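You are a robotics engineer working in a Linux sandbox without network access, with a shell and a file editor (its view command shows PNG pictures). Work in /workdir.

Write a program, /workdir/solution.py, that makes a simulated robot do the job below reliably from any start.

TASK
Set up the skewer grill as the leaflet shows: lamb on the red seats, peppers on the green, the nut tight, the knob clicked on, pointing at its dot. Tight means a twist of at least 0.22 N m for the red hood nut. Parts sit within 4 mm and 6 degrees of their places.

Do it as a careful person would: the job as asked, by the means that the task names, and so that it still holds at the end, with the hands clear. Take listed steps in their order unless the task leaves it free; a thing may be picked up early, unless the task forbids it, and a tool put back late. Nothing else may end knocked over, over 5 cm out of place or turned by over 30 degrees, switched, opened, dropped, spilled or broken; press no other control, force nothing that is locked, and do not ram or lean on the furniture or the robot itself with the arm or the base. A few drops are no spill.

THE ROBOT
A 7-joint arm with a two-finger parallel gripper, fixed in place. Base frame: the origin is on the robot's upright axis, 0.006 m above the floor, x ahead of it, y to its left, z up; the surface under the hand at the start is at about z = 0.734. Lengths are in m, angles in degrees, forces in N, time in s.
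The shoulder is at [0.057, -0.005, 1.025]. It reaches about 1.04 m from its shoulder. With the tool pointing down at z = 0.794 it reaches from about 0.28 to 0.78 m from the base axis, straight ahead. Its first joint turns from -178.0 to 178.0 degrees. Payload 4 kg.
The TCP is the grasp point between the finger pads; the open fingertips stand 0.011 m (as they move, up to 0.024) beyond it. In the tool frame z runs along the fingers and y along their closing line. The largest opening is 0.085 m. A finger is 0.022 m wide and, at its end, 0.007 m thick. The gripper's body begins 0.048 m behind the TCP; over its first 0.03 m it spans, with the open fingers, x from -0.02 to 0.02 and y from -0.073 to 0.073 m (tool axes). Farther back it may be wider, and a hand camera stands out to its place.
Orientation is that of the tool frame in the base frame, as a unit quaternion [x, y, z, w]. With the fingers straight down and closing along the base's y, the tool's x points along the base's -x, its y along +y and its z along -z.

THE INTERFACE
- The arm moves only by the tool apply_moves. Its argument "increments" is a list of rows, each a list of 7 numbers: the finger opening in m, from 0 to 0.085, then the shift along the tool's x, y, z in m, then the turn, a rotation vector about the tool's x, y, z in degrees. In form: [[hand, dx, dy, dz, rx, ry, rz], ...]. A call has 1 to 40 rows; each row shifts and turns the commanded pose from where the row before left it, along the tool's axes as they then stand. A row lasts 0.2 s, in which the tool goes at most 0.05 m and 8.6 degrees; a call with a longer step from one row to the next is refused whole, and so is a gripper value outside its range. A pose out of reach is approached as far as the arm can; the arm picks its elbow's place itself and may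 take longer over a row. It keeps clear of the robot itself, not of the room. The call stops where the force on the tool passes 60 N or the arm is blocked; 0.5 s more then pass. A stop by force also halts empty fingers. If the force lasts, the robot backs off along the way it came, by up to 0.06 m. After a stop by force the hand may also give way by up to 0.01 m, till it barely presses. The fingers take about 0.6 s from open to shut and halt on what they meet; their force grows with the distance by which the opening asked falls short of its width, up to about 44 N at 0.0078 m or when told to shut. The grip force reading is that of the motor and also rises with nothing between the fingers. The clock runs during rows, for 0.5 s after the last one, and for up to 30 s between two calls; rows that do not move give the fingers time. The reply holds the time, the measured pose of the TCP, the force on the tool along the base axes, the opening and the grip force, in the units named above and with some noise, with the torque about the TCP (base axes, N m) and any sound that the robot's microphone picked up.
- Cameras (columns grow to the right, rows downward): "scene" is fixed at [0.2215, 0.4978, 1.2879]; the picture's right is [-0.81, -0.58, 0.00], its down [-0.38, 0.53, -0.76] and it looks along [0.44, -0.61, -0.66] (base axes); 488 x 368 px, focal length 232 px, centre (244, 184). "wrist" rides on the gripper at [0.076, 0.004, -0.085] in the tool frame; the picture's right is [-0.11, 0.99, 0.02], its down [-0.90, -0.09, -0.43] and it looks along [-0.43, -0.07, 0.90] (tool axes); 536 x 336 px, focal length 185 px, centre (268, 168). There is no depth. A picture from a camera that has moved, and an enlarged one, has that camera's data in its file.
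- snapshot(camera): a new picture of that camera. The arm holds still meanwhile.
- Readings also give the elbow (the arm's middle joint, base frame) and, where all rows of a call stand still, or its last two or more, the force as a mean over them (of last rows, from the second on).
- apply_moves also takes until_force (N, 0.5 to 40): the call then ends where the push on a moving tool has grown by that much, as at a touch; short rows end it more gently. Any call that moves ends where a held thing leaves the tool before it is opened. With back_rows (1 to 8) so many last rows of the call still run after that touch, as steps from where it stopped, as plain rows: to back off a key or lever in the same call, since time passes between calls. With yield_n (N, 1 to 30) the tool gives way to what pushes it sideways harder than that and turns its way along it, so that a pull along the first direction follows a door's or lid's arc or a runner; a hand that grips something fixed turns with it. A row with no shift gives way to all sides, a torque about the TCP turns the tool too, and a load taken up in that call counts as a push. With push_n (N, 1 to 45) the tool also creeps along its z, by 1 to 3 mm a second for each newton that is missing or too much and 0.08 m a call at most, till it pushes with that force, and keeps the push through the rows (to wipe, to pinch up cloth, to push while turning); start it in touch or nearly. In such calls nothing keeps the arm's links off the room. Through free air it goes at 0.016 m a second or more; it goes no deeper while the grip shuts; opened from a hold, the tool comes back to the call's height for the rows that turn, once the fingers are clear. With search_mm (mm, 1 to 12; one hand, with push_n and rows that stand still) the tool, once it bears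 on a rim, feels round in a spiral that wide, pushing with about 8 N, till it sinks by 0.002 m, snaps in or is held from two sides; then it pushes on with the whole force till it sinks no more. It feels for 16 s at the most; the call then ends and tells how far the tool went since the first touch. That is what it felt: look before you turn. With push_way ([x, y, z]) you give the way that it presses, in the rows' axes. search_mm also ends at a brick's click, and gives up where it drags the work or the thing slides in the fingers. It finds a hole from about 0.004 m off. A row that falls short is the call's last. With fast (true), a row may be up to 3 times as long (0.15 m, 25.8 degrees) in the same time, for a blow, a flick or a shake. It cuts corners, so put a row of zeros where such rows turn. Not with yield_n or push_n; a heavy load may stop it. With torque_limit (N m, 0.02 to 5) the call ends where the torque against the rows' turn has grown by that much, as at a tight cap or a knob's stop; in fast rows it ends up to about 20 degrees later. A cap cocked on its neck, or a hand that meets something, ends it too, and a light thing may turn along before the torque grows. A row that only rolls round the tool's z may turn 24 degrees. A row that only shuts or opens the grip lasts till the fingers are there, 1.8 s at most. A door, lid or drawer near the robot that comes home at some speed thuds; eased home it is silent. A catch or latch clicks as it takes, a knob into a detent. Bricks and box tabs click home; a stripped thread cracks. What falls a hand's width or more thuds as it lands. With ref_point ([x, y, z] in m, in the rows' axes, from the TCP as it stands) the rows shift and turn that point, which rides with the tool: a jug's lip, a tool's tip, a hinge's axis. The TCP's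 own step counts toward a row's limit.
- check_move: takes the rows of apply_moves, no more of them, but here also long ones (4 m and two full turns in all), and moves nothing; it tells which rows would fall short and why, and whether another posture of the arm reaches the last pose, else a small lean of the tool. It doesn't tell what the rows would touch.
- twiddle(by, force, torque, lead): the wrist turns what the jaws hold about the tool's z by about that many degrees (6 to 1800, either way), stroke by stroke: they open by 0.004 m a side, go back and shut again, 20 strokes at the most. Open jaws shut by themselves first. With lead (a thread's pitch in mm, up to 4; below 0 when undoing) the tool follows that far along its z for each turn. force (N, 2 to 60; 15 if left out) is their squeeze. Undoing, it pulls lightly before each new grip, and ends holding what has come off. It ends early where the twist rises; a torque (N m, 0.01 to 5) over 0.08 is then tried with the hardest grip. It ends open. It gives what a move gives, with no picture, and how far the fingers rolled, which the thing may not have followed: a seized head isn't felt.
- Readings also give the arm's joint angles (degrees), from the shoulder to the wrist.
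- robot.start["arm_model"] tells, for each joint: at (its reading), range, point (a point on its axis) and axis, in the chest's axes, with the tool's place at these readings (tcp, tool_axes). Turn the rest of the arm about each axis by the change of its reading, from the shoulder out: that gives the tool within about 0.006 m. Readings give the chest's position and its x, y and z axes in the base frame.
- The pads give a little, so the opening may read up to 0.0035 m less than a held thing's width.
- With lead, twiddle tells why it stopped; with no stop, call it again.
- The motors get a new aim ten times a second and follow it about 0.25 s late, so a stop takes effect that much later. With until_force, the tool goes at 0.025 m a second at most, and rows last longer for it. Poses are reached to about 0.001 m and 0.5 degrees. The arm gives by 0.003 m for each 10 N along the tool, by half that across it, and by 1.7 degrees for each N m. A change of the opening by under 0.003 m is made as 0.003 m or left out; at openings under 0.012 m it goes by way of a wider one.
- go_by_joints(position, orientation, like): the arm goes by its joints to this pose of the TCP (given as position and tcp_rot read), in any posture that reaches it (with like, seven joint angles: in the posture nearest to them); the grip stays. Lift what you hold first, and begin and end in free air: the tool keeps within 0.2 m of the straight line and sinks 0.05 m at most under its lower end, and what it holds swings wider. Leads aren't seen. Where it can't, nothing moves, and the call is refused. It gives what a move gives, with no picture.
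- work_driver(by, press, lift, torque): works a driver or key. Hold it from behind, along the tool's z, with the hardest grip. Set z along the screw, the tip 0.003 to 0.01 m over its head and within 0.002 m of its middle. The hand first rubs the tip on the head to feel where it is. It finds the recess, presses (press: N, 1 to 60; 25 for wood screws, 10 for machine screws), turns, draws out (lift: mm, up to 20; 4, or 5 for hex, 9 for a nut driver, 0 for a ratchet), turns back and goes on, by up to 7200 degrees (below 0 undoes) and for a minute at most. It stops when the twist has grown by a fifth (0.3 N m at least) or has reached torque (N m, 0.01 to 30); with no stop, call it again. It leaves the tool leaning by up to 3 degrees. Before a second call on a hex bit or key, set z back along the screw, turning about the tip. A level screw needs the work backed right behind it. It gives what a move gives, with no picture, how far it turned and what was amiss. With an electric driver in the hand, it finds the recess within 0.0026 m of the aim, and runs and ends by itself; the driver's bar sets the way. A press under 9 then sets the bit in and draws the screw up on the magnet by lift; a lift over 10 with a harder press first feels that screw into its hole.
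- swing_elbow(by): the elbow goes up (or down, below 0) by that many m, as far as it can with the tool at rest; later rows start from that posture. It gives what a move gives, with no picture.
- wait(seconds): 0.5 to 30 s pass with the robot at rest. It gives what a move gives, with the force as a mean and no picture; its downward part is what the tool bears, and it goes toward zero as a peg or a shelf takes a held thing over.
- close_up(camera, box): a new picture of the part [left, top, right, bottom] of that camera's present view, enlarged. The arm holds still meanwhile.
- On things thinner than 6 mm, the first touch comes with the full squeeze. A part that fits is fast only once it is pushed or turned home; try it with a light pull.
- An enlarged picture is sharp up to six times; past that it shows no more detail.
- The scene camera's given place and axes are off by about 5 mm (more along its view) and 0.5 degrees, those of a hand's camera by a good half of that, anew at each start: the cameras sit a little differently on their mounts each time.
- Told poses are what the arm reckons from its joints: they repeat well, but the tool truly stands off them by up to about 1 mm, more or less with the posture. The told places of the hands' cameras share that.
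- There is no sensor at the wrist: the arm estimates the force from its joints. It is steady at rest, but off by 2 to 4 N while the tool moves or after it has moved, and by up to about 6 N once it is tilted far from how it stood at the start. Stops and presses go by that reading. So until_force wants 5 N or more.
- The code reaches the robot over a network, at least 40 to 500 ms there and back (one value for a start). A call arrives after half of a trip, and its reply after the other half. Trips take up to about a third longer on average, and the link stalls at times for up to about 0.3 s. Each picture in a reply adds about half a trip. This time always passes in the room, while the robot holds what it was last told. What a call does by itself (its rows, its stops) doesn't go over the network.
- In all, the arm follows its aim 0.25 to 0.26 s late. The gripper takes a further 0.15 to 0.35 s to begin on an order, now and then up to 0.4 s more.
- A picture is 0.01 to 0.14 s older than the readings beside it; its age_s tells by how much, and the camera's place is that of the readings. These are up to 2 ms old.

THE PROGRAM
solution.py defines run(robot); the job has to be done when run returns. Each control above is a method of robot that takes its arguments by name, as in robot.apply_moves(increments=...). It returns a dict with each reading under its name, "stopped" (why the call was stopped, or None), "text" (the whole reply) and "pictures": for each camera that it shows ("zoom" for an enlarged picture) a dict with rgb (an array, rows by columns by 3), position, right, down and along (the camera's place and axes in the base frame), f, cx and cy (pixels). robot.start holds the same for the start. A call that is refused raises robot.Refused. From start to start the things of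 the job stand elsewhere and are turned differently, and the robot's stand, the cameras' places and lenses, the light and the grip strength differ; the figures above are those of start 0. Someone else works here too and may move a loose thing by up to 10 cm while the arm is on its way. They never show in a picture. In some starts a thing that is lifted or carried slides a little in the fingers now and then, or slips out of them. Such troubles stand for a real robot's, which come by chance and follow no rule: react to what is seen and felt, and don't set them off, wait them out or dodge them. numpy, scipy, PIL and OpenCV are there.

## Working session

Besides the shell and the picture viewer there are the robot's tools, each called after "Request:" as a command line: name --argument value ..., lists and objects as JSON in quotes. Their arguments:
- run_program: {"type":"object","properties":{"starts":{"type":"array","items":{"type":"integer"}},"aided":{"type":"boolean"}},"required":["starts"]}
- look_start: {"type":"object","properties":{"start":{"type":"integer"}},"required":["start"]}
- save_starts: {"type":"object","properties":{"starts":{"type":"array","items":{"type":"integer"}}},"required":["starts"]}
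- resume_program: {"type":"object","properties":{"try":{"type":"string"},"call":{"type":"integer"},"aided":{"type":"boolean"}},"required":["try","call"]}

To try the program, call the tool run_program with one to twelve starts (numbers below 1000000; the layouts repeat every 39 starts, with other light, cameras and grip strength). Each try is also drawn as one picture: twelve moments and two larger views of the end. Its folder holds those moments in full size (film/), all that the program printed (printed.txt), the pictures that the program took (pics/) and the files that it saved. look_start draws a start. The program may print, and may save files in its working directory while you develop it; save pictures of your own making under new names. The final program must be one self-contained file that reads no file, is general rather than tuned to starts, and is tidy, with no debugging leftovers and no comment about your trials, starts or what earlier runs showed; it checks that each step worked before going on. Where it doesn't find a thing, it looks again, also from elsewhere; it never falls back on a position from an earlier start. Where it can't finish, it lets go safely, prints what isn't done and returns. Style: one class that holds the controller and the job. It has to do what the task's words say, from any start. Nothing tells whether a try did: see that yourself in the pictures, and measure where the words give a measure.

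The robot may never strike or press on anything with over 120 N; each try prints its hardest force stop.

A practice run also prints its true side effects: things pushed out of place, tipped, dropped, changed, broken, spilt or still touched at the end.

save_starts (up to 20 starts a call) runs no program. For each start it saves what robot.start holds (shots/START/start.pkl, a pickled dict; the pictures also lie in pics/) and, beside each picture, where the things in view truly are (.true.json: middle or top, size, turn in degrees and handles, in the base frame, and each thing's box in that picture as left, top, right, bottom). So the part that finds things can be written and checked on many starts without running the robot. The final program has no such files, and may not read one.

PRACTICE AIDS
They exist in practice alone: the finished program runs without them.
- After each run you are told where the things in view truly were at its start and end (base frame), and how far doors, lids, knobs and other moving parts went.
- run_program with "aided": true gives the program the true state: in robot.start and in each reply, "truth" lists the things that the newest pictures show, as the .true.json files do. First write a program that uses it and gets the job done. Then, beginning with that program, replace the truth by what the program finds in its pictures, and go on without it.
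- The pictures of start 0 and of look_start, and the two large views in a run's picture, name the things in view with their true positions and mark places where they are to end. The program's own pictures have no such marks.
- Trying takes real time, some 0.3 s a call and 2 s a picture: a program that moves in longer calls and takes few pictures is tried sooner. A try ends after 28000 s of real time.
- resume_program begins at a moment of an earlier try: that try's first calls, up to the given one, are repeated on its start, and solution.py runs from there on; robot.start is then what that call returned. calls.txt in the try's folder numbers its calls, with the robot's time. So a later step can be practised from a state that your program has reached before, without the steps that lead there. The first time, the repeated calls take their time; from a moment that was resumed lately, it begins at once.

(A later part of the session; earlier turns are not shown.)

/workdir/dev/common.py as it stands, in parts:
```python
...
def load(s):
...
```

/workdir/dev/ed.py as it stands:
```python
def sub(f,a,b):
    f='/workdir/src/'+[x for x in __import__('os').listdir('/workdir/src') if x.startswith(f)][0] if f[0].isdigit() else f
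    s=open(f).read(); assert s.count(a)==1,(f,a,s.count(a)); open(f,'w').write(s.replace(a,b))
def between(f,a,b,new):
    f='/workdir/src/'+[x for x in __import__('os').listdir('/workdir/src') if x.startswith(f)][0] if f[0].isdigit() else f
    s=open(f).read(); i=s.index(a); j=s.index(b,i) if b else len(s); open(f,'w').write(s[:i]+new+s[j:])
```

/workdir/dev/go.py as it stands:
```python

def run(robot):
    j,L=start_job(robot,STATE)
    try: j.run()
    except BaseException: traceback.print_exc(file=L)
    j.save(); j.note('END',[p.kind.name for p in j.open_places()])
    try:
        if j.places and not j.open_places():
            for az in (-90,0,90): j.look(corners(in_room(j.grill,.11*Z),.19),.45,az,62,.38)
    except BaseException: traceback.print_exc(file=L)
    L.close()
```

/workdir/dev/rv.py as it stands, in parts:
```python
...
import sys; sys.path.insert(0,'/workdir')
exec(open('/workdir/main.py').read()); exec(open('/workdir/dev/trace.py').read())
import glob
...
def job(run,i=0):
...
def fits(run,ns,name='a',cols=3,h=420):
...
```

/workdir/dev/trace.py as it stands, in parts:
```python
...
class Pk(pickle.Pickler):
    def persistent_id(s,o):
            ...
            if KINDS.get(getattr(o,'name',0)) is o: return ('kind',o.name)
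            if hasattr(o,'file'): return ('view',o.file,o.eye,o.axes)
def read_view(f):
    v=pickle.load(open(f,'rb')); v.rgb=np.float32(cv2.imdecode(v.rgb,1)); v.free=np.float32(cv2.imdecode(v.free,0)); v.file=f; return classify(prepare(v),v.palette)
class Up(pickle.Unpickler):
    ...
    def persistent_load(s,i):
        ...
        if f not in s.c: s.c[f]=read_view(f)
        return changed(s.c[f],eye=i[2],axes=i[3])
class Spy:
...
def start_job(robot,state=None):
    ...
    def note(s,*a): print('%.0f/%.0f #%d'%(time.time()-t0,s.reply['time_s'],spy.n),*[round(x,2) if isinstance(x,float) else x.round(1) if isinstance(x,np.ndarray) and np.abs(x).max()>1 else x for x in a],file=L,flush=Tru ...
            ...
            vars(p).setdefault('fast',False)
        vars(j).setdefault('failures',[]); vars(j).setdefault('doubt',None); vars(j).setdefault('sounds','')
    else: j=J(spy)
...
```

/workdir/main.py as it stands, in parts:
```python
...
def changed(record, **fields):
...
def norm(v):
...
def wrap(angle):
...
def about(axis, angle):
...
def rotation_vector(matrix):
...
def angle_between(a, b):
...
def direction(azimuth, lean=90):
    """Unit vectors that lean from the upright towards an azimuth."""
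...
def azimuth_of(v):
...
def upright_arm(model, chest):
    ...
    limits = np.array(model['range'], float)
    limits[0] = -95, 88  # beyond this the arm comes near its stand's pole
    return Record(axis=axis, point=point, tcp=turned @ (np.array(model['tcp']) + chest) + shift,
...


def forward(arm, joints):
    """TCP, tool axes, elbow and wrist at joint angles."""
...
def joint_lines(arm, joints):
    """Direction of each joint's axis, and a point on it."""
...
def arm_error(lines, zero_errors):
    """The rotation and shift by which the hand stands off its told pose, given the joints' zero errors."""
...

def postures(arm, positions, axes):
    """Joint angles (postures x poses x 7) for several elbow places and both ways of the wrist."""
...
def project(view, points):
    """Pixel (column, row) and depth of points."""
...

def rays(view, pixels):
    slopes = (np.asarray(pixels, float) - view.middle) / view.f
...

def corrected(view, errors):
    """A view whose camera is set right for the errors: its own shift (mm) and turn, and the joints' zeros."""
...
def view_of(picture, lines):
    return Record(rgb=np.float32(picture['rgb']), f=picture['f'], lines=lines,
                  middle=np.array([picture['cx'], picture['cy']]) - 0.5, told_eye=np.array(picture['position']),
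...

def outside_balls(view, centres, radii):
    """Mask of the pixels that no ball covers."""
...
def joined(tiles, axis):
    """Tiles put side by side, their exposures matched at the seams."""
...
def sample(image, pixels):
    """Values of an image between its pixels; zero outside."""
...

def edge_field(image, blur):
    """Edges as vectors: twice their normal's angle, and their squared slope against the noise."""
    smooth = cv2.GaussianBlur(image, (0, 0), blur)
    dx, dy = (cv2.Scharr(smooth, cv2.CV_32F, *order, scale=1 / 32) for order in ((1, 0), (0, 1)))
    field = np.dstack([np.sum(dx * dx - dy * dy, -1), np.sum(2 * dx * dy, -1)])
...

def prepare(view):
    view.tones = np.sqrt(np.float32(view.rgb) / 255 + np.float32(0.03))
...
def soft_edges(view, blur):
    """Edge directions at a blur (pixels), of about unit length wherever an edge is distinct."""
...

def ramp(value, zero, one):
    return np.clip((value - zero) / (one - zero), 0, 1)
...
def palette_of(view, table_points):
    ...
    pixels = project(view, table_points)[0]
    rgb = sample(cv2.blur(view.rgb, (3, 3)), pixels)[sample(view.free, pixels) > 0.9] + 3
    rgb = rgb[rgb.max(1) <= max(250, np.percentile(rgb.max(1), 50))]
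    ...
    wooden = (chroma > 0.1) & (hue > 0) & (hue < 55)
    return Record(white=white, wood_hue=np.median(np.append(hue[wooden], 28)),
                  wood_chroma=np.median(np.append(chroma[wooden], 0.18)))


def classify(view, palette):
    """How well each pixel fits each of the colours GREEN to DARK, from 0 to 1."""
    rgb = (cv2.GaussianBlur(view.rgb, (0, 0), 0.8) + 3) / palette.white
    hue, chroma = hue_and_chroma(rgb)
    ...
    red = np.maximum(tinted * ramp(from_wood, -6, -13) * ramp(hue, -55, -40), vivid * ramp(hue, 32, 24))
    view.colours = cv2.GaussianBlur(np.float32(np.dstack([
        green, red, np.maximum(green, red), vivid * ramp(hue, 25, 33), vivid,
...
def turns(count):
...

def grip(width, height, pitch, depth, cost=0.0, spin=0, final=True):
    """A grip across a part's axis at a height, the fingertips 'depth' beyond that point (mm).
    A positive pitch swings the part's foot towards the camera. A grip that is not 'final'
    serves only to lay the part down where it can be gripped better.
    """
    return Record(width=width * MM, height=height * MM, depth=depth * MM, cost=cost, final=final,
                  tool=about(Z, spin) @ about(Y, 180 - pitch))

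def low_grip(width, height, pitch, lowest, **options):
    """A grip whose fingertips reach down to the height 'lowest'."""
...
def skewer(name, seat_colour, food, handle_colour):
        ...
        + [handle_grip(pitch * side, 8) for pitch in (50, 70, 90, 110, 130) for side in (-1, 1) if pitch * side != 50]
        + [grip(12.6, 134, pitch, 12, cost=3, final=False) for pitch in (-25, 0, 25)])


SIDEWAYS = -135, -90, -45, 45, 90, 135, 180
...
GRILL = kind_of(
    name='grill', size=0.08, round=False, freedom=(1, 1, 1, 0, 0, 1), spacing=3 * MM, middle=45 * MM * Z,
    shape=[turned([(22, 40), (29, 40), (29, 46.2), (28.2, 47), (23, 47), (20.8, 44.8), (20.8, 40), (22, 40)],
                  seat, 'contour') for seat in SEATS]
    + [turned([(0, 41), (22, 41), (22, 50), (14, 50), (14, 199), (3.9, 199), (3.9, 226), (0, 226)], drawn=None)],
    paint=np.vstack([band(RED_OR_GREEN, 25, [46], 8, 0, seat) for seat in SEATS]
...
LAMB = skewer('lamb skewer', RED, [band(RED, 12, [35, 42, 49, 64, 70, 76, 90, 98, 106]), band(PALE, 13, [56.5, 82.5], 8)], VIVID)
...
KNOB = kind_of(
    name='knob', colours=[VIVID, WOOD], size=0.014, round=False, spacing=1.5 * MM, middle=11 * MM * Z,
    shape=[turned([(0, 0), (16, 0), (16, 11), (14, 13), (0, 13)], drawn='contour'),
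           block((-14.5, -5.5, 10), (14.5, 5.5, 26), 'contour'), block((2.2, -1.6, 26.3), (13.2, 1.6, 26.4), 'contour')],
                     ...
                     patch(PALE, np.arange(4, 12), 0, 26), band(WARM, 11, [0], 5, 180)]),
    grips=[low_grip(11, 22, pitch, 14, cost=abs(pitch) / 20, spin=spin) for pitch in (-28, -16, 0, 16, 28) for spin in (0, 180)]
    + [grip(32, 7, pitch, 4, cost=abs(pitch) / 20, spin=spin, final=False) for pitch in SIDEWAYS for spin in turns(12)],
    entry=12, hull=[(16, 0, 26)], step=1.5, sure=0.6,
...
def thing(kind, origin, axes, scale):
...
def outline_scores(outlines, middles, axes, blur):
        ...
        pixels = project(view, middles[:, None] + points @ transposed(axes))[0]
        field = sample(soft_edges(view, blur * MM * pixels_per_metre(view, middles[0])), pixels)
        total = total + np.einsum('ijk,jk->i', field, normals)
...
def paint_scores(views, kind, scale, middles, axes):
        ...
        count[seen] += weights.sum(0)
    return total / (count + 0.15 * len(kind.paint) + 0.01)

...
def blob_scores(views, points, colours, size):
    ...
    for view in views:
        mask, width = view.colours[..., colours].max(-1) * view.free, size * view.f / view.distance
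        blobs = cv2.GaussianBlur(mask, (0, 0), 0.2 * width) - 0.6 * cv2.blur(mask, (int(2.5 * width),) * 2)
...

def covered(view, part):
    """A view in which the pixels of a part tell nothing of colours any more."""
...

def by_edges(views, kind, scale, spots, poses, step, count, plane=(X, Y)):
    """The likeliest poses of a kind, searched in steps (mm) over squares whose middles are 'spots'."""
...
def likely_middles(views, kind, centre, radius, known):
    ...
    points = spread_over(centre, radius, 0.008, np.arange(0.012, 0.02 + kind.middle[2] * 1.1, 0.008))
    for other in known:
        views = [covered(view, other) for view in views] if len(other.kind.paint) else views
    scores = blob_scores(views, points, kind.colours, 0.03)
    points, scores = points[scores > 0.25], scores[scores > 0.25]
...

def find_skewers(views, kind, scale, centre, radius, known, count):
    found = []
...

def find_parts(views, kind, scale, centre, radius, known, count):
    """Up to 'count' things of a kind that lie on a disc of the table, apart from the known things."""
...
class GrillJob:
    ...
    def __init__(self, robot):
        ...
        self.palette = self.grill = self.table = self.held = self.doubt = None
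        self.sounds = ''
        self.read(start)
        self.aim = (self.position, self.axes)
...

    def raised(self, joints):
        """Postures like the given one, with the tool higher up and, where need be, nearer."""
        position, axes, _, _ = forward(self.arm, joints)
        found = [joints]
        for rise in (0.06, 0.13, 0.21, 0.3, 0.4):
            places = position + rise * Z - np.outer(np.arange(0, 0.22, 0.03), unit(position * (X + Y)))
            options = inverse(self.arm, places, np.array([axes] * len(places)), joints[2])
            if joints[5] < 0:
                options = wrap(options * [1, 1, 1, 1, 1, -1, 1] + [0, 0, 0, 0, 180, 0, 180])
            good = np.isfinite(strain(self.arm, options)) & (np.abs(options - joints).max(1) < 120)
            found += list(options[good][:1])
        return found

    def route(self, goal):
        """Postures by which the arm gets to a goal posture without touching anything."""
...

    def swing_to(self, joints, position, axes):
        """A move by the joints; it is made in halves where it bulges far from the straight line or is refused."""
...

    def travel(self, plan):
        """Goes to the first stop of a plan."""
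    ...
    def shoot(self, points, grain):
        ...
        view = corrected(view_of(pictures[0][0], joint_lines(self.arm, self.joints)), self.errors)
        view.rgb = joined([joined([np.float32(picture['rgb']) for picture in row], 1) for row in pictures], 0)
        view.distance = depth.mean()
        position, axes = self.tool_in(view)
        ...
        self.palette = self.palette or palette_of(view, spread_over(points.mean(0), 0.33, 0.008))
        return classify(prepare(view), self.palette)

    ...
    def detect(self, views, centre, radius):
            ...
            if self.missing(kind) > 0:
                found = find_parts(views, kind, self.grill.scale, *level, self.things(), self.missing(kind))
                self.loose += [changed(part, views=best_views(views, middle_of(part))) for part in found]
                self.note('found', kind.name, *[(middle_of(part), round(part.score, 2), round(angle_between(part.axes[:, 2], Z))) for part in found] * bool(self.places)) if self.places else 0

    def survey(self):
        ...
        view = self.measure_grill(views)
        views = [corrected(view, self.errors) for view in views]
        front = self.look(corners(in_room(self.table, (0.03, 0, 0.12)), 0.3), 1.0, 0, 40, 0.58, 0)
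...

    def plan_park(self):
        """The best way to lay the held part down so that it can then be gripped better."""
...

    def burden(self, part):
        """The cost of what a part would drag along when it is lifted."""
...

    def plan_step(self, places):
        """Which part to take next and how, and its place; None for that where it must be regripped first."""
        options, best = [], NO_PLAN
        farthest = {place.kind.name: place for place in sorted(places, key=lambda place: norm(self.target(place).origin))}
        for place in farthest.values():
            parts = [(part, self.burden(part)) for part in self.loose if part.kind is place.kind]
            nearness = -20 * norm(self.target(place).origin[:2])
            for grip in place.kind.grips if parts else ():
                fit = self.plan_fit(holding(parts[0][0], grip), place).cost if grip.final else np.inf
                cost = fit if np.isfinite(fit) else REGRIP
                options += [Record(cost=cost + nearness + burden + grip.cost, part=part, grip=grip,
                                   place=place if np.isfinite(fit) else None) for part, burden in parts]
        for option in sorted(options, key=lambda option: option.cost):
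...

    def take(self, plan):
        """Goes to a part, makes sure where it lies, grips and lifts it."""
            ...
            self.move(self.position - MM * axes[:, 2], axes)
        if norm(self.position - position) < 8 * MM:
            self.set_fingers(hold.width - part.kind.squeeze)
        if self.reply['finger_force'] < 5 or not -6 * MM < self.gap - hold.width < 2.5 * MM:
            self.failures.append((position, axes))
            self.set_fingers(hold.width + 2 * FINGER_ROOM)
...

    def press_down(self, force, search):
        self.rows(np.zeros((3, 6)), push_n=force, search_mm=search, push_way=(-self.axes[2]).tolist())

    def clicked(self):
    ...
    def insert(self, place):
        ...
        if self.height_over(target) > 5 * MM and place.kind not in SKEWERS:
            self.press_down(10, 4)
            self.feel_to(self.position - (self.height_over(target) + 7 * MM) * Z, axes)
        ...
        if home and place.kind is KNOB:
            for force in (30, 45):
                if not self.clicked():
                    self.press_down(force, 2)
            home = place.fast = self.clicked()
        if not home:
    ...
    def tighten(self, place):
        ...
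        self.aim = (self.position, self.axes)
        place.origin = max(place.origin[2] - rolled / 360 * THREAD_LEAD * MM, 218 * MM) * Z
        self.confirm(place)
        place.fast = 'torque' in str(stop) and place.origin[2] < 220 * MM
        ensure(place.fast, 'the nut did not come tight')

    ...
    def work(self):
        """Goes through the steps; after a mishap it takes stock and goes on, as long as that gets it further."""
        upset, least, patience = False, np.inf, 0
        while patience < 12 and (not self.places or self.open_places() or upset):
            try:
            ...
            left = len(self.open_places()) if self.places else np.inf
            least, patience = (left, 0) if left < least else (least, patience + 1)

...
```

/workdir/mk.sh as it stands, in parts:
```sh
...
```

View /workdir/v/a.png

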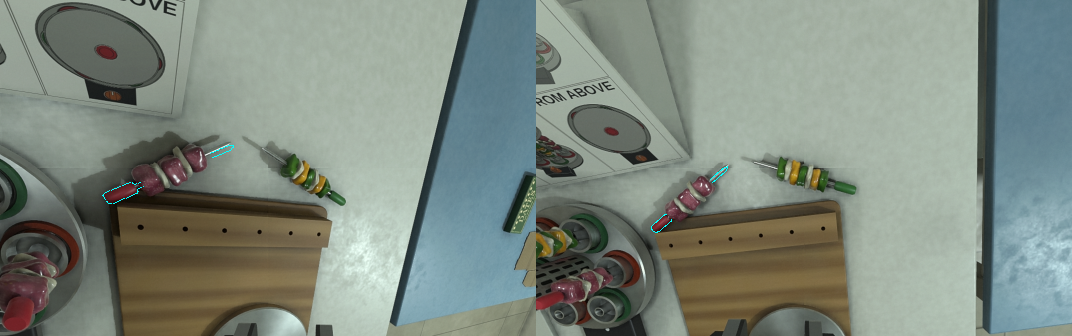

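```bash
cd /workdir && python3 - <<'E'
exec(open('dev/ed.py').read())
# ---- memory
between('20',"def rays(","def corrected(","")
sub('20',"rgb=np.float32(picture['rgb']), f=","rgb=picture['rgb'], f=")
sub('20',"def outside_balls(",'''def cropped(view, points):
    """The part of a view that holds the points."""
    pixels, size = project(view, points)[0].astype(int), np.array(view.free.shape[::-1])
    low, high = np.clip(pixels.min(0), 0, size - 16), np.clip(pixels.max(0), 16, size)
    return changed(view, middle=view.middle - low, fields={}, **{
        name: getattr(view, name)[low[1]:high[1], low[0]:high[0]].copy() for name in ('rgb', 'edges', 'colours', 'free')})


def outside_balls(''')
sub('20','''def edge_field(image, blur):
    """Edges as vectors: twice their normal's angle, and their squared slope against the noise."""
    smooth = cv2.GaussianBlur(image, (0, 0), blur)
''','''def edge_field(rgb, blur):
    """Edges as vectors: twice their normal's angle, and their squared slope against the noise."""
    smooth = cv2.GaussianBlur(np.sqrt(np.float32(rgb) / 255 + np.float32(0.03)), (0, 0), blur)
''')
between('20',"def prepare(","def ramp(",'''def soft_edges(view, blur, pixels):
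    """Edge directions at pixels, blurred by so many of them; of about unit length wherever an edge is distinct."""
    level = max(round(2 * np.log2(blur)), 0)
    blur, step = 2 ** (level / 2), 2 ** (max(level - 1, 0) // 2)
    if level not in view.fields:
        field = view.edges if blur < 2 else edge_field(view.rgb, blur / 2)[::step, ::step]
        power = norm(field)
        field = field / (power + 1 + 0.3 * cv2.blur(power, (int(5 * blur / step) | 1,) * 2))[..., None]
        view.fields[level] = cv2.GaussianBlur(field, (0, 0), 0.6 * blur / step) * view.free[::step, ::step, None]
    return sample(view.fields[level], pixels / step)


''')
sub('20','"""How well each pixel fits each of the colours GREEN to DARK, from 0 to 1."""\n    rgb = (cv2.GaussianBlur(view.rgb, (0, 0), 0.8) + 3) / palette.white',
 '"""How well each pixel fits each of the colours GREEN to DARK, from 0 to 255."""\n    rgb = (cv2.GaussianBlur(np.float32(rgb), (0, 0), 0.8) + 3) / palette.white')
sub('20',"def classify(view, palette):","def classify(rgb, palette):")
between('20',"    view.colours = cv2.GaussianBlur(",None,'''    fits = [green, red, np.maximum(green, red), vivid * ramp(hue, 25, 33), vivid,
            ramp(chroma, 0.08, 0.22) * ramp(np.abs(hue - 20), 45, 30),
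            tinted * (1 - vivid) * ramp(np.abs(from_wood), 13, 7),
            ramp(chroma, 0.2, 0.06) * ramp(light, 0.2, 0.4), ramp(light, 0.8, 0.3)]
    return np.dstack([cv2.GaussianBlur(np.uint8(255 * fit), (0, 0), 0.8) for fit in fits])

''')
sub('20',"sample(cv2.blur(view.rgb, (3, 3)), pixels)","sample(cv2.blur(np.float32(view.rgb), (3, 3)), pixels)")
sub('20',"wood_hue=np.median(np.append(hue[wooden], 28)),","wood_hue=float(np.median(np.append(hue[wooden], 28))),")
sub('20',"wood_chroma=np.median(np.append(chroma[wooden], 0.18)))","wood_chroma=float(np.median(np.append(chroma[wooden], 0.18))))")
sub('45',"field = sample(soft_edges(view, blur * MM * pixels_per_metre(view, middles[0])), pixels)","field = soft_edges(view, blur * MM * pixels_per_metre(view, middles[0]), pixels)")
sub('45',"    return total / (count + 0.15 * len(kind.paint) + 0.01)","    return total / 255 / (count + 0.15 * len(kind.paint) + 0.01)")
sub('45',"view.colours[..., colours].max(-1) * view.free, size","view.colours[..., colours].max(-1) * view.free / 255, size")
between('45',"def covered(","def by_edges(",'''def covered(view, parts):
    """A view in which the pixels of some parts tell nothing of colours any more."""
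    mask, colours = np.zeros(view.free.shape, np.uint8), view.colours.copy()
    for part in parts:
        for radius, low, high in part.kind.hull:
            rims = np.vstack([radius * direction(turns(18)) + z * Z for z in (low, high)])
            cv2.fillConvexPoly(mask, cv2.convexHull(np.int32(np.rint(project(view, in_room(part, rims * MM))[0]))), 1)
    colours[mask > 0] = 64
    return changed(view, colours=colours)


''')
sub('45',"""    for other in known:
        views = [covered(view, other) for view in views] if len(other.kind.paint) else views
""","""    views = [covered(view, [other for other in known if len(other.kind.paint)]) for view in views]
""")
sub('50',"""        view.rgb = joined([joined([np.float32(picture['rgb']) for picture in row], 1) for row in pictures], 0)
""","""        view.rgb = np.uint8(joined([joined([np.float32(tile['rgb']) for tile in row], 1) for row in pictures], 0) + 0.5)
""")
sub('50',"        return classify(prepare(view), self.palette)","        return changed(view, edges=edge_field(view.rgb, 0.9), colours=classify(view.rgb, self.palette), fields={})")
sub('60',"""                found = find_parts(views, kind, self.grill.scale, *level, self.things(), self.missing(kind))
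                self.loose += [changed(part, views=best_views(views, middle_of(part))) for part in found]
                self.note('found', kind.name, *[(middle_of(part), round(part.score, 2), round(angle_between(part.axes[:, 2], Z))) for part in found] * bool(self.places)) if self.places else 0
""","""                for part in find_parts(views, kind, self.grill.scale, *level, self.things(), self.missing(kind)):
                    room = corners(middle_of(part), 0.04 + 1.5 * kind.size)
                    self.loose.append(changed(part, views=[cropped(view, room) for view in best_views(views, room.mean(0))]))
                    self.note('found', kind.name, middle_of(part), part.score, round(angle_between(part.axes[:, 2], Z))) if self.places else 0
""")
sub('60',"views = [corrected(view, self.errors) for view in views]","views = [changed(corrected(view, self.errors), fields={}) for view in views]")
sub('dev/trace.py',"if hasattr(o,'file'): return ('view',o.file,o.eye,o.axes)","if hasattr(o,'file'): return ('view',o.file,o.eye,o.axes,o.middle,o.free.shape)")
sub('dev/trace.py',"v.rgb=np.float32(cv2.imdecode(v.rgb,1)); v.free=np.float32(cv2.imdecode(v.free,0)); v.file=f; return classify(prepare(v),v.palette)","v.rgb=cv2.imdecode(v.rgb,1); v.free=np.float32(cv2.imdecode(v.free,0)); v.file=f; return changed(v,edges=edge_field(v.rgb,.9),colours=classify(v.rgb,v.palette),fields={})")
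sub('dev/trace.py',"        return changed(s.c[f],eye=i[2],axes=i[3])","""        v=changed(s.c[f],eye=i[2],axes=i[3])
        if len(i)>4 and i[5]!=v.free.shape:
            x,y=np.rint(v.middle-i[4]).astype(int); h,w=i[5]
            v=changed(v,middle=i[4],fields={},**{n:getattr(v,n)[y:y+h,x:x+w].copy() for n in('rgb','edges','colours','free')})
        return v""")
sub('dev/go.py',"j.note('END',[p.kind.name for p in j.open_places()])","j.note('END',[p.kind.name for p in j.open_places()],'cpu %.0f'%time.process_time(),'mem',__import__('resource').getrusage(0).ru_maxrss//1024)")
# ---- arm
sub('10',"    limits[0] = -95, 88  # beyond this the arm comes near its stand's pole","    limits[0], limits[1, 0] = (-95, 88), -6  # beyond these the arm comes near its stand's pole")
between('50',"    def swing_to(","    def travel(",'''    def by_joints(self, joints, position, axes):
        """Asks for a move by the joints; tells whether it was accepted."""
        turned, shift = arm_error(joint_lines(self.arm, joints), self.errors[6:])
        try:
            reply = self.robot.go_by_joints(position=((position - shift) @ turned).tolist(), like=joints.tolist(),
                                            orientation=Rotation.from_matrix(turned.T @ axes).as_quat().tolist())
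        except self.robot.Refused:
            return False
        self.aim = (position, axes)
        ensure(not self.read(reply)['stopped'], 'the arm was stopped on its way')
        return True

    def swing_to(self, joints, position, axes, halvings=3):
        """A move by the joints; it is made in halves where it bulges far from the straight line or is refused."""
        half = (self.joints + joints) / 2
        midway, midway_axes, _, _ = forward(self.arm, half)
        bulge, sag = norm(midway - (self.position + position) / 2), min(self.position[2], position[2]) - midway[2]
        if bulge < 0.14 and sag < 0.03 and self.by_joints(joints, position, axes):
            return
        if halvings:
            self.swing_to(half, midway, midway_axes, halvings - 1)
            self.swing_to(joints, position, axes, halvings - 1)
        else:
            ensure(bulge < 0.01 and self.move(position, axes), 'the arm cannot go the planned way')

''')
# ---- gentle grips
sub('35',"def grip(width, height, pitch, depth, cost=0.0, spin=0, final=True):","def grip(width, height, pitch, depth, cost=0.0, spin=0, final=True, slack=6):")
sub('35',"""    serves only to lay the part down where it can be gripped better.
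""","""    serves only to lay the part down where it can be gripped better. The part may be
    narrower there than 'width' by up to 'slack'.
""")
sub('35',"cost=cost, final=final,\n","cost=cost, final=final, slack=slack * MM,\n")
sub('35',"""        + [grip(12.6, 134, pitch, 12, cost=3, final=False) for pitch in (-25, 0, 25)])""","""        + [grip(12.6, 134, pitch, 12, cost=3, final=False) for pitch in (-25, 0, 25)]
        + [grip(37, height, pitch * side, 8, cost=6, final=False, slack=19)
           for height in (45, 70, 96) for pitch in (62, 90, 118) for side in (-1, 1)])""")
sub('70',"""        if norm(self.position - position) < 8 * MM:
            self.set_fingers(hold.width - part.kind.squeeze)
        if self.reply['finger_force'] < 5 or not -6 * MM < self.gap - hold.width < 2.5 * MM:
""","""        if norm(self.position - position) > 8 * MM or not self.close_on(hold):
""")
sub('70',"    def take(self, plan):",'''    def close_on(self, hold):
        """Shuts the fingers as hard as a part bears; tells whether they met it."""
        narrowest = hold.width - hold.grip.slack
        self.set_fingers(hold.width - hold.kind.squeeze)
        while self.reply['finger_force'] < 7 and self.opening > narrowest:
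            self.set_fingers(self.opening - 3 * MM)
        return self.reply['finger_force'] >= 7 and narrowest < self.gap < hold.width + 2.5 * MM

    def take(self, plan):''')
E
./mk.sh; cat > /tmp/a.py <<'E'
exec(open('dev/rv.py').read())
import resource
j=job('020_start1',1); vs=views('020_start1',j,7); j.loose=[]; j.places=[]
bc=by_colour
def by_colour(*a,**k):
    p=bc(*a,**k); print('  colour',p.kind.name,middle_of(p),round(p.score,2),round(angle_between(p.axes[:,2],Z))); return p
t=time.time(); j.detect(vs[1:],in_room(j.table,(-0.23,0,0)),0.62)
print('%.0fs'%(time.time()-t),' '.join('%s:%.2f/%.0f'%(p.kind.name[:3],p.score,angle_between(p.axes[:,2],Z)) for p in j.loose),resource.getrusage(0).ru_maxrss//1024)
fits('020_start1',[1499,1546],'a',2)
E
python3 /tmp/a.py
```

```text
  colour lamb skewer [0.63  0.018 0.823] 0.73 2
  colour lamb skewer [0.607 0.422 0.813] 0.68 157
  colour lamb skewer [0.844 0.376 0.789] 0.65 121
  colour lamb skewer [0.608 0.105 0.823] 0.65 1
  colour lamb skewer [0.687 0.07  0.756] 0.6 84
  colour pepper skewer [ 0.703 -0.095  0.757] 0.7 94
  colour pepper skewer [ 0.63  -0.166  0.754] 0.68 90
  colour pepper skewer [ 0.658 -0.056  0.8  ] 0.49 38
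  colour pepper skewer [ 0.632 -0.027  0.824] 0.38 2
  colour pepper skewer [0.759 0.139 0.824] 0.2 74
34s lam:0.66/2 lam:0.65/2 lam:0.50/86 pep:0.65/94 pep:0.61/96 hoo:0.63/0 gua:0.72/0 nut:0.78/4 kno:0.76/3 cup:0.62/2 cup:0.60/1 cup:0.58/1 cup:0.57/1 cup:0.56/1 cup:0.53/1 602
```

View /workdir/v/a.png

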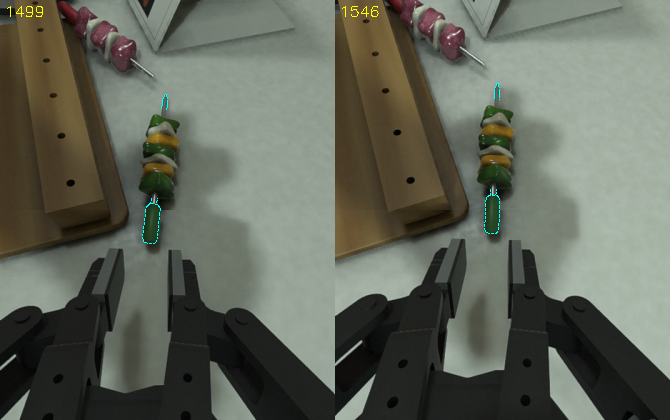

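```bash
cd /workdir && python3 - <<'E'
exec(open('dev/ed.py').read())
between('45',"def find_skewers(","def find_parts(",'''def paint_score(views, part):
    return paint_scores(views, part.kind, part.scale, middle_of(part)[None], part.axes[None])[0]


def find_skewers(views, kind, scale, centre, radius, known, count):
    found = []
    for _ in range(count + 4):
        sure = chosen(found, known, count, 0.45)
        if len(sure) == count:
            break
        middles, _, masked = likely_middles(views, kind, centre, radius, known + found)
        if not len(middles):
            break
        rough = by_colour(masked, kind, scale, middles, centre[2])
        showing = best_views(views, middle_of(rough))
        part = best_of(refine(showing, rough, known + sure, leeway(kind, shift)) for shift in (2, 3, 5))
        found.append(changed(part, score=part.score * ramp(paint_score(views, part), 0.25, 0.5)))
    return chosen(found, known, count, 0.36)


''')
between('65',"    def plan_park(","    def burden(",'''    def prospects(self, part):
        """For each grip, the cost of fitting a part so held to its farthest open place, or else of regripping it."""
        place = max((place for place in self.places if place.kind is part.kind),
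                    key=lambda place: norm(self.target(place).origin) - place.done)
        options = []
        for grip in part.kind.grips:
            cost = self.plan_fit(holding(part, grip), place).cost if grip.final else np.inf
            options.append(Record(grip=grip, cost=cost, place=place) if np.isfinite(cost)
                           else Record(grip=grip, cost=REGRIP * (1 + self.setbacks), place=None))
        return place, options

    def best_pick(self, options, bound=np.inf):
        """Of several options (a part, a grip and the cost of what follows), the cheapest with its pick."""
        best = NO_PLAN
        for option in sorted(options, key=lambda option: option.cost + option.grip.cost):
            if option.cost + option.grip.cost + 0.5 < min(best.cost, bound):
                pick = self.plan_pick(option.part, option.grip)
                best = cheapest([best, changed(pick, cost=option.cost + pick.cost, place=option.place)])
        return best

    def plan_park(self):
        """The best way to lay the held part down so that it can then be gripped better."""
        held, kind, best = self.held, self.held.kind, NO_PLAN
        options = [option for option in self.prospects(held)[1] if option.place]
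        enough = 5 + min([option.cost + option.grip.cost for option in options], default=REGRIP)
        rests = [(round(lean / 90) * 90, height) for lean, height, _, _ in kind.rests if not 0 < lean < 60]
        for (lean, height), spot in itertools.product(rests, self.free_spots(0.04 + 1.4 * kind.size)):
            for heading in (0, 40, -40, 80, -80, 130, -130, 180) if lean == 90 or not kind.round else (0,):
                axes = about(Z, azimuth_of(-spot) + heading) @ about(Y, lean)
                if lean == 90:
                    axes = axes @ about(Z, -azimuth_of(held.axes[2]))
                part = placed(kind, spot + height * held.scale * MM * Z, axes, held.scale)
                if best.cost < enough + lean / 15 or any(clash(part, other) > 4 * MM for other in self.things()):
                    continue
                plan = self.plan_put(held, part, 0.05)
                cost = plan.cost + lean / 15
                if cost < best.cost:
                    pick = self.best_pick([changed(option, part=part) for option in options], best.cost - cost)
                    best = cheapest([best, changed(plan, cost=cost + min(pick.cost, enough + REGRIP), part=part)])
        return best

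''')
between('65',"    def plan_step(",None,'''    def plan_step(self, places):
        """Which part to take next and how, and its place; None for that where it must be regripped first."""
        options = []
        for kind in {place.kind.name: place.kind for place in places}.values():
            parts = [(part, self.burden(part)) for part in self.loose if part.kind is kind]
            if parts:
                place, prospects = self.prospects(parts[0][0])
                nearness = -20 * norm(self.target(place).origin[:2])
                options += [changed(option, part=part, cost=option.cost + nearness + burden)
                            for option, (part, burden) in itertools.product(prospects, parts)]
        return required(self.best_pick(options), f'no {places[0].kind.name} can be gripped')
''')
sub('50',"        self.sounds = ''\n        self.read","        self.sounds, self.setbacks = '', 0\n        self.read")
sub('70',"""        upset, least, patience = False, np.inf, 0
        while patience < 12 and""","""        upset, least = False, np.inf
        while self.setbacks < 12 and""")
sub('70',"least, patience = (left, 0) if left < least else (least, patience + 1)","least, self.setbacks = (left, 0) if left < least else (least, self.setbacks + 1)")
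sub('dev/trace.py',"vars(j).setdefault('sounds','')","vars(j).setdefault('sounds',''); j.setbacks=0; j.arm.limits[1,0]=-6")
E
./mk.sh; cat > /tmp/a.py <<'E'
exec(open('dev/rv.py').read())
j=job('020_start11','0705'); j.setbacks=0; j.arm.limits[1,0]=-6
place=j.places[-1]; print(j.target(place).origin, j.arm.limits.T)
for g in KNOB.grips[:10]:
    p=j.plan_fit(holding(j.held,g),place)
    print(g.tool[:,2],g.tool[:,0],round(p.cost,1),getattr(p,'joints',np.zeros(1)).round())
p=j.plan_fit(j.held,place); print(p.joints, p.stops, j.joints)
print(np.round(j.raised(p.joints)), j.posture_clearance(np.array([j.joints,p.joints]),j.hand(),j.solids()))
print(postures(j.arm,p.stops[:1],p.axes[None])[:5,0].round())
E
python3 /tmp/a.py; grep -A12 -e '^# 79[5-9] ' -e '^# 80[01] ' runs/020_start11/texts.txt | grep -e '^#' -e 'joint angles' -e '^position' -e '^force' -e ^torque| cut -c1-75 | paste - - - - - | cut -c1-260
```

```text
[0.488 0.065 0.777] [[ -95.   -6. -175.    2. -175. -117. -175.]
 [  88.  126.  175.  145.  175.  117.  175.]]
[-0.469  0.    -0.883] [-0.883  0.     0.469] inf [0.]
[ 0.469 -0.    -0.883] [ 0.883 -0.     0.469] 15.5 [ 24.  25.  30. 135.  80. -23. -61.]
[-0.276  0.    -0.961] [-0.961  0.     0.276] inf [0.]
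[ 0.276 -0.    -0.961] [ 0.961 -0.     0.276] inf [0.]
[ 0.  0. -1.] [-1.  0. -0.] inf [0.]
[-0.  0. -1.] [ 1. -0. -0.] inf [0.]
[ 0.276  0.    -0.961] [-0.961  0.    -0.276] 7.4 [  28.   26.   30.  123.  -47.   26. -118.]
[-0.276  0.    -0.961] [ 0.961 -0.    -0.276] inf [0.]
[ 0.469  0.    -0.883] [-0.883  0.    -0.469] 4.0 [-42.  39. -60. 133. -78. -24. -78.]
[-0.469  0.    -0.883] [ 0.883 -0.    -0.469] inf [0.]
[-40.895  38.599 -60.    132.421 -81.47  -25.112 -75.267] [[0.48  0.061 0.847]
 [0.48  0.061 0.816]
 [0.457 0.052 0.865]] [ 21.8  66.1  -0.5  37.1 -17.6  99.5 -37.6]
[[ -41.   39.  -60.  132.  -81.  -25.  -75.]
 [ -45.   25.  -60.  128. -125.  -19.  -35.]] [0.025 0.028]
[[   2.   23.    0.  134. -106.    9.  -55.]
 [ -22.   27.  -30.  133.  121.    5.   79.]
 [  25.   25.   30.  135.  -97.   22.  -65.]
 [ -41.   39.  -60.  132.   99.   25.  105.]
 [  45.   33.   60.  135.  -94.   40.  -69.]]
# 795 apply_moves {'increments': (8, [0.0, 0.0009, 0.0001, 0.0015, 0.0237, 	position: [0.4783, 0.0612, 0.8336]	force: [0.9, 0.9, 2.2]	torque: [-0.15, 0.35, -0.06]	joint angles: [24.6, 27.9, 31.0, 138.0, 65.2, -26.8, 133.3]
# 796 wait {'seconds': 0.5} 	position: [0.4784, 0.0612, 0.8338]	force: [1.1, 1.1, 2.2]	torque: [-0.18, 0.37, -0.07]	joint angles: [24.6, 27.9, 31.0, 137.9, 65.2, -26.7, 133.3]
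# 797 apply_moves {'increments': (6, [0.0, 0.001, 0.0001, 0.0017, 0.0, 0.0,	position: [0.4778, 0.0615, 0.8251]	force: [-1.8, 0.0, 1.5]	torque: [-0.14, 0.0, -0.18]	joint angles: [25.1, 29.9, 31.9, 138.5, 62.2, -28.8, 136.1]
# 798 apply_moves {'increments': (3, [0.0, 0.0, 0.0, 0.0, 0.0, 0.0, 0.0]), 	position: [0.4779, 0.0613, 0.8182]	force: [-2.6, 4.8, 8.0]	torque: [-0.14, 0.29, -0.17]	joint angles: [25.7, 31.4, 31.7, 139.2, 56.8, -29.5, 137.7]
# 799 apply_moves {'increments': (5, [0.0, 0.0009, -0.0, 0.0015, -0.179, -0	position: [0.4776, 0.0611, 0.8184]	force: [-1.5, 3.8, 4.0]	torque: [-0.32, 0.08, -0.29]	joint angles: [25.6, 31.5, 32.2, 139.5, 56.8, -30.5, 139.3]
# 800 apply_moves {'increments': (3, [0.0, 0.0, 0.0, 0.0, 0.0, 0.0, 0.0]), 	position: [0.4783, 0.0613, 0.8182]	force: [-3.5, 5.5, 8.2]	torque: [-0.14, 0.43, -0.14]	joint angles: [24.3, 30.9, 29.9, 138.7, 57.2, -28.2, 138.5]
# 801 apply_moves {'increments': (3, [0.0, 0.0, 0.0, 0.0, 0.0, 0.0, 0.0]), 	position: [0.4777, 0.0617, 0.8179]	force: [-2.6, -1.5, 11.6]	torque: [-0.26, 0.01, -0.38]	joint angles: [24.3, 31.0, 29.7, 139.3, 55.1, -28.7, 141.1]
```

```bash
cd /workdir && python3 - <<'E'
exec(open('dev/ed.py').read())
sub('10',"def postures(arm,",'''def nudged(arm, joints, position, axes):
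    """The posture close to a given one that comes nearest to a tool pose."""
    for _ in range(6):
        (tcp, tool, _, _), (axis, point) = forward(arm, joints), joint_lines(arm, joints)
        slopes = np.hstack([np.cross(axis, tcp - point), 0.2 * axis])
        miss = np.append(position - tcp, 0.2 * np.radians(rotation_vector(axes @ tool.T)))
        joints = joints + np.degrees(slopes @ np.linalg.solve(slopes.T @ slopes + 0.004 * np.eye(6), miss))
        joints = np.clip(joints, arm.limits[:, 0] + [5, 5, 5, 22, 5, 5, 5], arm.limits[:, 1] - 5)
    return joints


def postures(arm,''')
between('50',"    def raised(","    def route(",'''    def raised(self, joints):
        """A posture, and ones like it with the tool higher up or drawn back."""
        position, axes, _, _ = forward(self.arm, joints)
        found = [joints]
        for way, distances in ((Z, (0.06, 0.13, 0.21, 0.3, 0.4)), (-axes[:, 2], (0.07, 0.16, 0.27))):
            posture = joints
            for distance in distances:
                posture = nudged(self.arm, posture, position + distance * way, axes)
                found.append(posture)
        return found

''')
E
./mk.sh; cat > dev/truth.py <<'E'
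import json
def truth(s):
    d={}
    for f in glob.glob('/workdir/shots/%d/pics/*.true.json'%s):
        t=json.load(open(f)); t=t if isinstance(t,list) else t.get('things',t)
        for x in t: d[(x['name'],tuple(x['centre']))]=x
    return list(d.values())
def true_grill(s):
    g=[x for x in truth(s) if x['name']=='skewer grill'][0]; k=(g['foot_top_z'][1]-g['foot_top_z'][0])/.228
    axes=about(Z,g['yaw']+270); o=np.array(g['centre'])-.026*k*axes[:,0]; o[2]=g['foot_top_z'][0]
    return thing(GRILL,o,axes,k)
E
cat > /tmp/a.py <<'E'
exec(open('dev/rv.py').read()); exec(open('dev/truth.py').read())
j=job('020_start11','0705'); j.setbacks=0; j.arm.limits[1,0]=-6
place=j.places[-1]
p=j.plan_fit(j.held,place); t=time.time(); print(np.round(j.route(p.joints)),time.time()-t)
j.fixed=[]; j.table=None
for s in range(39):
    j.grill=true_grill(s); k=changed(j.held,scale=j.grill.scale); o=j.target(place).origin
    if norm(o[:2])>.52: continue
    a=[j.plan_fit(holding(k,low_grip(11,22,p,14)),place) for p in (16,19,22,28)]
    b=[(j.plan_fit(holding(k,low_grip(32,8,p,2,spin=sp)),place),p,sp) for p in (14,20,26) for sp in (-60,-45,-30,30,45,60)]; b=min(b,key=lambda x:x[0].cost)
    print(s,'r%.2f'%norm(o[:2]),round(wrap(azimuth_of(j.grill.axes[:,0])-azimuth_of(-o))),'k%.2f'%k.scale,[round(x.cost,1) for x in a],getattr(cheapest(a),'joints',Z).round(),'| base',round(b[0].cost,1),b[1:],getattr(b[0],'joints',np.zeros(7)).round()[[3,5]])
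E
python3 /tmp/a.py | sed 's/  */ /g'
```

```text
[[ -83. 34. -110. 129. -130. -44. -33.]
 [ -41. 39. -60. 132. -81. -25. -75.]] 1.0601873397827148
0 r0.43 -25 k1.04 [5.6, 3.5, 4.3, inf] [ -4. 24. -30. 135. 71. 25. 75.] | base 0.9 (26, -60) [117. 45.]
2 r0.43 -27 k0.95 [8.5, 3.6, 3.7, inf] [ -1. 22. -30. 134. 65. 26. 79.] | base 1.2 (26, -60) [116. 47.]
3 r0.40 -20 k1.04 [6.2, 4.1, inf, inf] [-10. 29. -60. 137. 76. 39. 72.] | base 0.9 (26, -60) [121. 44.]
4 r0.48 -37 k0.96 [7.1, 2.0, 1.6, 2.3] [ -1. 28. -30. 125. 66. 35. 69.] | base 1.1 (26, -60) [102. 55.]
5 r0.43 0 k0.94 [9.8, 4.8, 4.9, inf] [-13. 32. -60. 135. 79. 32. 97.] | base 1.6 (26, -60) [126. 35.]
6 r0.43 -40 k1.04 [4.2, 1.6, 1.6, 2.1] [ 40. 27. -30. 126. 58. 36. 66.] | base 0.9 (26, -60) [105. 56.]
7 r0.42 -42 k0.94 [8.2, 2.6, 2.1, 2.5] [ 53. 22. 0. 132. 53. 25. 68.] | base 1.2 (26, -45) [114. 48.]
8 r0.37 -4 k1.02 [inf, inf, inf, inf] [ 11. 12. 0. 144. 14. 9. 159.] | base 2.4 (26, -60) [135. 34.]
9 r0.35 2 k0.99 [inf, inf, inf, inf] [ 17. 14. 0. 148. 3. 2. 176.] | base inf (14, -60) [0. 0.]
10 r0.51 4 k0.93 [8.9, 3.4, 3.1, 2.7] [ -4. 45. -60. 131. -74. -39. -98.] | base 1.4 (26, 60) [114. 35.]
11 r0.49 15 k0.95 [7.3, 2.6, 2.7, 4.0] [ 27. 25. 30. 126. -57. 23. -107.] | base 1.2 (26, 60) [111. 44.]
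12 r0.34 14 k0.96 [inf, inf, inf, inf] [ 2. 11. 0. 148. -42. 8. -119.] | base 2.8 (26, 60) [137. 35.]
13 r0.46 3 k1.02 [5.7, 3.4, 4.3, inf] [ 50. 30. 60. 133. -73. 31. -104.] | base 1.1 (26, 60) [122. 35.]
14 r0.42 -9 k0.97 [8.6, 4.9, inf, inf] [-10. 34. -60. 137. 85. 37. 78.] | base 1.2 (26, -60) [124. 38.]
15 r0.42 -35 k1.02 [5.3, 2.5, 2.8, 4.1] [ 13. 22. -30. 132. 60. 31. 72.] | base 0.9 (26, -60) [112. 51.]
16 r0.42 -12 k1.00 [7.2, 4.5, inf, inf] [-35. 31. -60. 136. 81. 35. 83.] | base 1.1 (26, -60) [124. 39.]
17 r0.33 -4 k1.03 [inf, inf, inf, inf] [ 40. 10. 0. 149. 39. 7. 127.] | base 3.0 (26, -60) [138. 34.]
19 r0.48 -9 k1.00 [6.2, 3.2, 3.7, inf] [ 46. 34. 60. 131. -74. 29. -119.] | base 1.1 (26, -60) [117. 39.]
21 r0.41 14 k0.95 [10.5, inf, inf, inf] [ 63. 29. 60. 138. -75. 33. -89.] | base 1.5 (26, 60) [126. 36.]
22 r0.34 -18 k0.94 [inf, inf, inf, inf] [ 36. 12. 0. 145. 44. 12. 106.] | base 1.9 (26, -60) [131. 40.]
23 r0.46 -1 k1.07 [4.4, 2.8, 3.6, inf] [ -8. 35. -60. 128. 75. 36. 102.] | base 0.9 (26, -60) [119. 38.]
24 r0.43 5 k1.03 [6.9, 5.0, inf, inf] [-41. 35. -60. 137. 86. 29. 101.] | base 1.3 (26, 60) [127. 34.]
25 r0.44 -28 k0.94 [8.2, 2.7, 2.4, 3.8] [ 30. 26. -30. 131. 71. 30. 68.] | base 1.3 (26, -45) [116. 43.]
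26 r0.52 -16 k0.95 [7.5, 2.3, 2.1, 2.6] [ 8. 31. -30. 123. 73. 26. 88.] | base 1.3 (26, -60) [104. 47.]
27 r0.49 -50 k1.03 [3.7, 0.8, 0.7, 0.8] [ 41. 29. 0. 119. 43. 31. 74.] | base 0.8 (26, -60) [93. 63.]
28 r0.49 -4 k0.95 [8.2, 3.3, 3.5, 3.5] [ 53. 36. 60. 129. -75. 32. -113.] | base 1.4 (26, -60) [116. 37.]
29 r0.42 2 k1.00 [7.7, 5.0, inf, inf] [-26. 32. -60. 137. 83. 30. 97.] | base 1.7 (26, -60) [129. 32.]
30 r0.45 -29 k0.98 [6.4, 2.5, 2.7, 4.0] [ 11. 27. -30. 129. 66. 29. 75.] | base 1.0 (26, -60) [110. 49.]
31 r0.35 -40 k0.93 [inf, inf, inf, inf] [ 43. 19. 0. 141. 50. 18. 73.] | base 1.3 (26, -60) [121. 46.]
32 r0.45 -46 k0.96 [6.7, 1.6, 1.0, 1.3] [ 53. 27. 0. 125. 49. 27. 70.] | base 1.1 (26, -60) [100. 58.]
33 r0.38 -9 k1.05 [inf, inf, inf, inf] [ 15. 16. 0. 142. 32. 8. 134.] | base 1.7 (26, -60) [132. 35.]
34 r0.41 -6 k1.07 [5.4, 4.4, inf, inf] [-17. 29. -60. 137. 77. 32. 89.] | base 1.0 (26, -60) [126. 38.]
35 r0.51 -32 k1.04 [3.8, 1.4, 1.4, 1.9] [ 11. 30. -30. 117. 55. 35. 88.] | base 0.8 (26, -60) [96. 57.]
36 r0.39 -19 k1.07 [6.2, inf, inf, inf] [-15. 30. -60. 137. 74. 37. 76.] | base 0.9 (26, -60) [124. 41.]
37 r0.51 -25 k1.07 [3.4, 1.5, 1.8, 3.0] [-11. 30. -30. 120. 58. 30. 94.] | base 0.8 (26, -60) [102. 51.]
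38 r0.45 -32 k0.99 [5.9, 2.0, 2.0, 3.1] [ 27. 26. -30. 127. 60. 32. 76.] | base 1.0 (26, -60) [106. 53.]
```

```bash
cd /workdir && python3 - <<'E'
exec(open('dev/ed.py').read())
sub('10',"slopes = np.hstack([np.cross(axis, tcp - point), 0.2 * axis])","slopes = np.hstack([np.cross(axis, tcp - point), 0.1 * axis]) * (np.arange(7) != 2)[:, None]")
sub('10',"0.2 * np.radians(rotation_vector(axes @ tool.T))","0.1 * np.radians(rotation_vector(axes @ tool.T))")
sub('10','"""The posture close to a given one that comes nearest to a tool pose."""','"""The posture close to a given one, and of the same swivel, that comes nearest to a tool pose."""')
sub('35',"""    grips=[low_grip(11, 22, pitch, 14, cost=abs(pitch) / 20, spin=spin) for pitch in (-28, -16, 0, 16, 28) for spin in (0, 180)]
""","""    grips=[low_grip(11, 22, pitch, 14, cost=abs(pitch) / 20, spin=spin) for pitch in (-20, 0, 20) for spin in (0, 180)]
    + [low_grip(32, 16, pitch, 2, cost=0.5 + pitch / 20, spin=spin * side)
       for pitch in (24, 32, 42) for spin in (45, 60, 72, 84) for side in (-1, 1)]
""")
sub('70','''    def press_down(self, force, search):
        self.rows(np.zeros((3, 6)), push_n=force, search_mm=search, push_way=(-self.axes[2]).tolist())
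''','''    def press_down(self, force, **options):
        self.rows(np.zeros((6, 6)), push_n=force, push_way=(-self.axes[2]).tolist(), **options)
''')
sub('70',"self.press_down(10, 4)","self.press_down(10, search_mm=4)")
sub('70',"""            for force in (30, 45):
                if not self.clicked():
                    self.press_down(force, 2)
""","""            for force in (14, 22, 32, 45):
                if not self.clicked():
                    self.press_down(force)
""")
sub('70',"""        place.origin = max(place.origin[2] - rolled / 360 * THREAD_LEAD * MM, 218 * MM) * Z
        self.confirm(place)
        place.fast = 'torque' in str(stop) and place.origin[2] < 220 * MM
""","""        height = place.origin[2] / MM - rolled / 360 * THREAD_LEAD / self.grill.scale
        place.origin = (218 if height < 221 else height) * MM * Z
        self.confirm(place)
        place.fast = 'torque' in str(stop) and height < 221
""")
E
./mk.sh; cat > /tmp/a.py <<'E'
exec(open('dev/rv.py').read()); exec(open('dev/truth.py').read())
j=job('020_start11','0705'); j.setbacks=0; j.arm.limits[1,0]=-6
t=time.time(); p=j.plan_park(); print(p.cost,p.part.origin,azimuth_of(p.part.axes[:,0]),time.time()-t)
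place=j.places[-1]; j.fixed=[]; j.table=None
for s in (8,9,12,17,22,31,33,11):
    j.grill=true_grill(s); k=changed(j.held,scale=j.grill.scale); t=time.time()
    o=sorted(j.prospects(k)[1],key=lambda o:o.cost+o.grip.cost); j.held=holding(k,o[0].grip); j.gap=.032; p=j.plan_fit(j.held,place)
    print(s,[round(x.cost+x.grip.cost,1) for x in o[:5]],o[0].grip.tool[:,2],p.joints.round(),np.round(j.route(p.joints))[:-1].tolist(),round(time.time()-t,1))
j=job('020_start1','1576'); j.setbacks=0; p=j.plan_step([q for q in j.places if q.kind is LAMB]); print(p.cost,p.hold.grip.height,p.hold.width)
E
python3 /tmp/a.py | sed 's/  */ /g'
```

```text
6.375099499582683 [0.547 0.307 0.759] 169.30287361968772 0.8074512481689453
8 [4.4, 4.4, 4.8, 4.9, 5.3] [ 0.164 -0.504 -0.848] [ 41. 29. 0. 130. 47. 43. 30.] [[47.0, 21.0, 0.0, 124.0, 36.0, 55.0, 38.0]] 3.8
9 [5.2, 5.3, 5.9, 6.1, 6.2] [ 0.207 -0.636 -0.743] [ 60. 37. 0. 134. 56. 47. 12.] [[76.0, 22.0, 0.0, 118.0, 32.0, 73.0, 30.0]] 1.0
12 [4.5, 4.8, 5.0, 5.8, 6.8] [ 0.207 0.636 -0.743] [-32. 36. 0. 127. -44. 53. -17.] [[20.0, 48.0, -0.0, 24.0, -25.0, 112.0, -51.0], [-44.0, 26.0, 0.0, 109.0, -28.0, 80.0, -29.0]] 1.5
17 [4.6, 4.8, 5.3, 5.4, 5.9] [ 0.164 -0.504 -0.848] [ 69. 29. 0. 132. 44. 43. 25.] [[22.0, 60.0, -0.0, 26.0, -20.0, 112.0, -43.0], [82.0, 15.0, 0.0, 115.0, 26.0, 73.0, 39.0]] 3.9
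22 [4.0, 4.0, 4.4, 5.2, 5.2] [ 0.265 -0.459 -0.848] [ 59. 29. 0. 130. 43. 45. 28.] [[71.0, 16.0, 0.0, 113.0, 26.0, 74.0, 40.0]] 1.0
31 [3.4, 3.5, 3.7, 3.8, 3.9] [ 0.375 -0.375 -0.848] [ 57. 34. 0. 125. 40. 46. 26.] [[63.0, 27.0, 0.0, 119.0, 32.0, 57.0, 32.0]] 0.8
33 [3.7, 3.9, 4.0, 4.1, 4.5] [ 0.164 -0.504 -0.848] [ 40. 32. 0. 125. 44. 45. 30.] [[52.0, 19.0, 0.0, 110.0, 28.0, 72.0, 43.0]] 0.9
11 [3.3, 3.3, 3.5, 3.5, 3.8] [ 0.288 0.288 -0.914] [ -9. 31. 0. 117. -44. 35. -66.] [[20.0, 48.0, -0.0, 24.0, -25.0, 112.0, -51.0], [-19.0, 15.0, 0.0, 108.0, -29.0, 59.0, -78.0]] 1.4
6.095791100826762 0.045 0.03597602699600968
```

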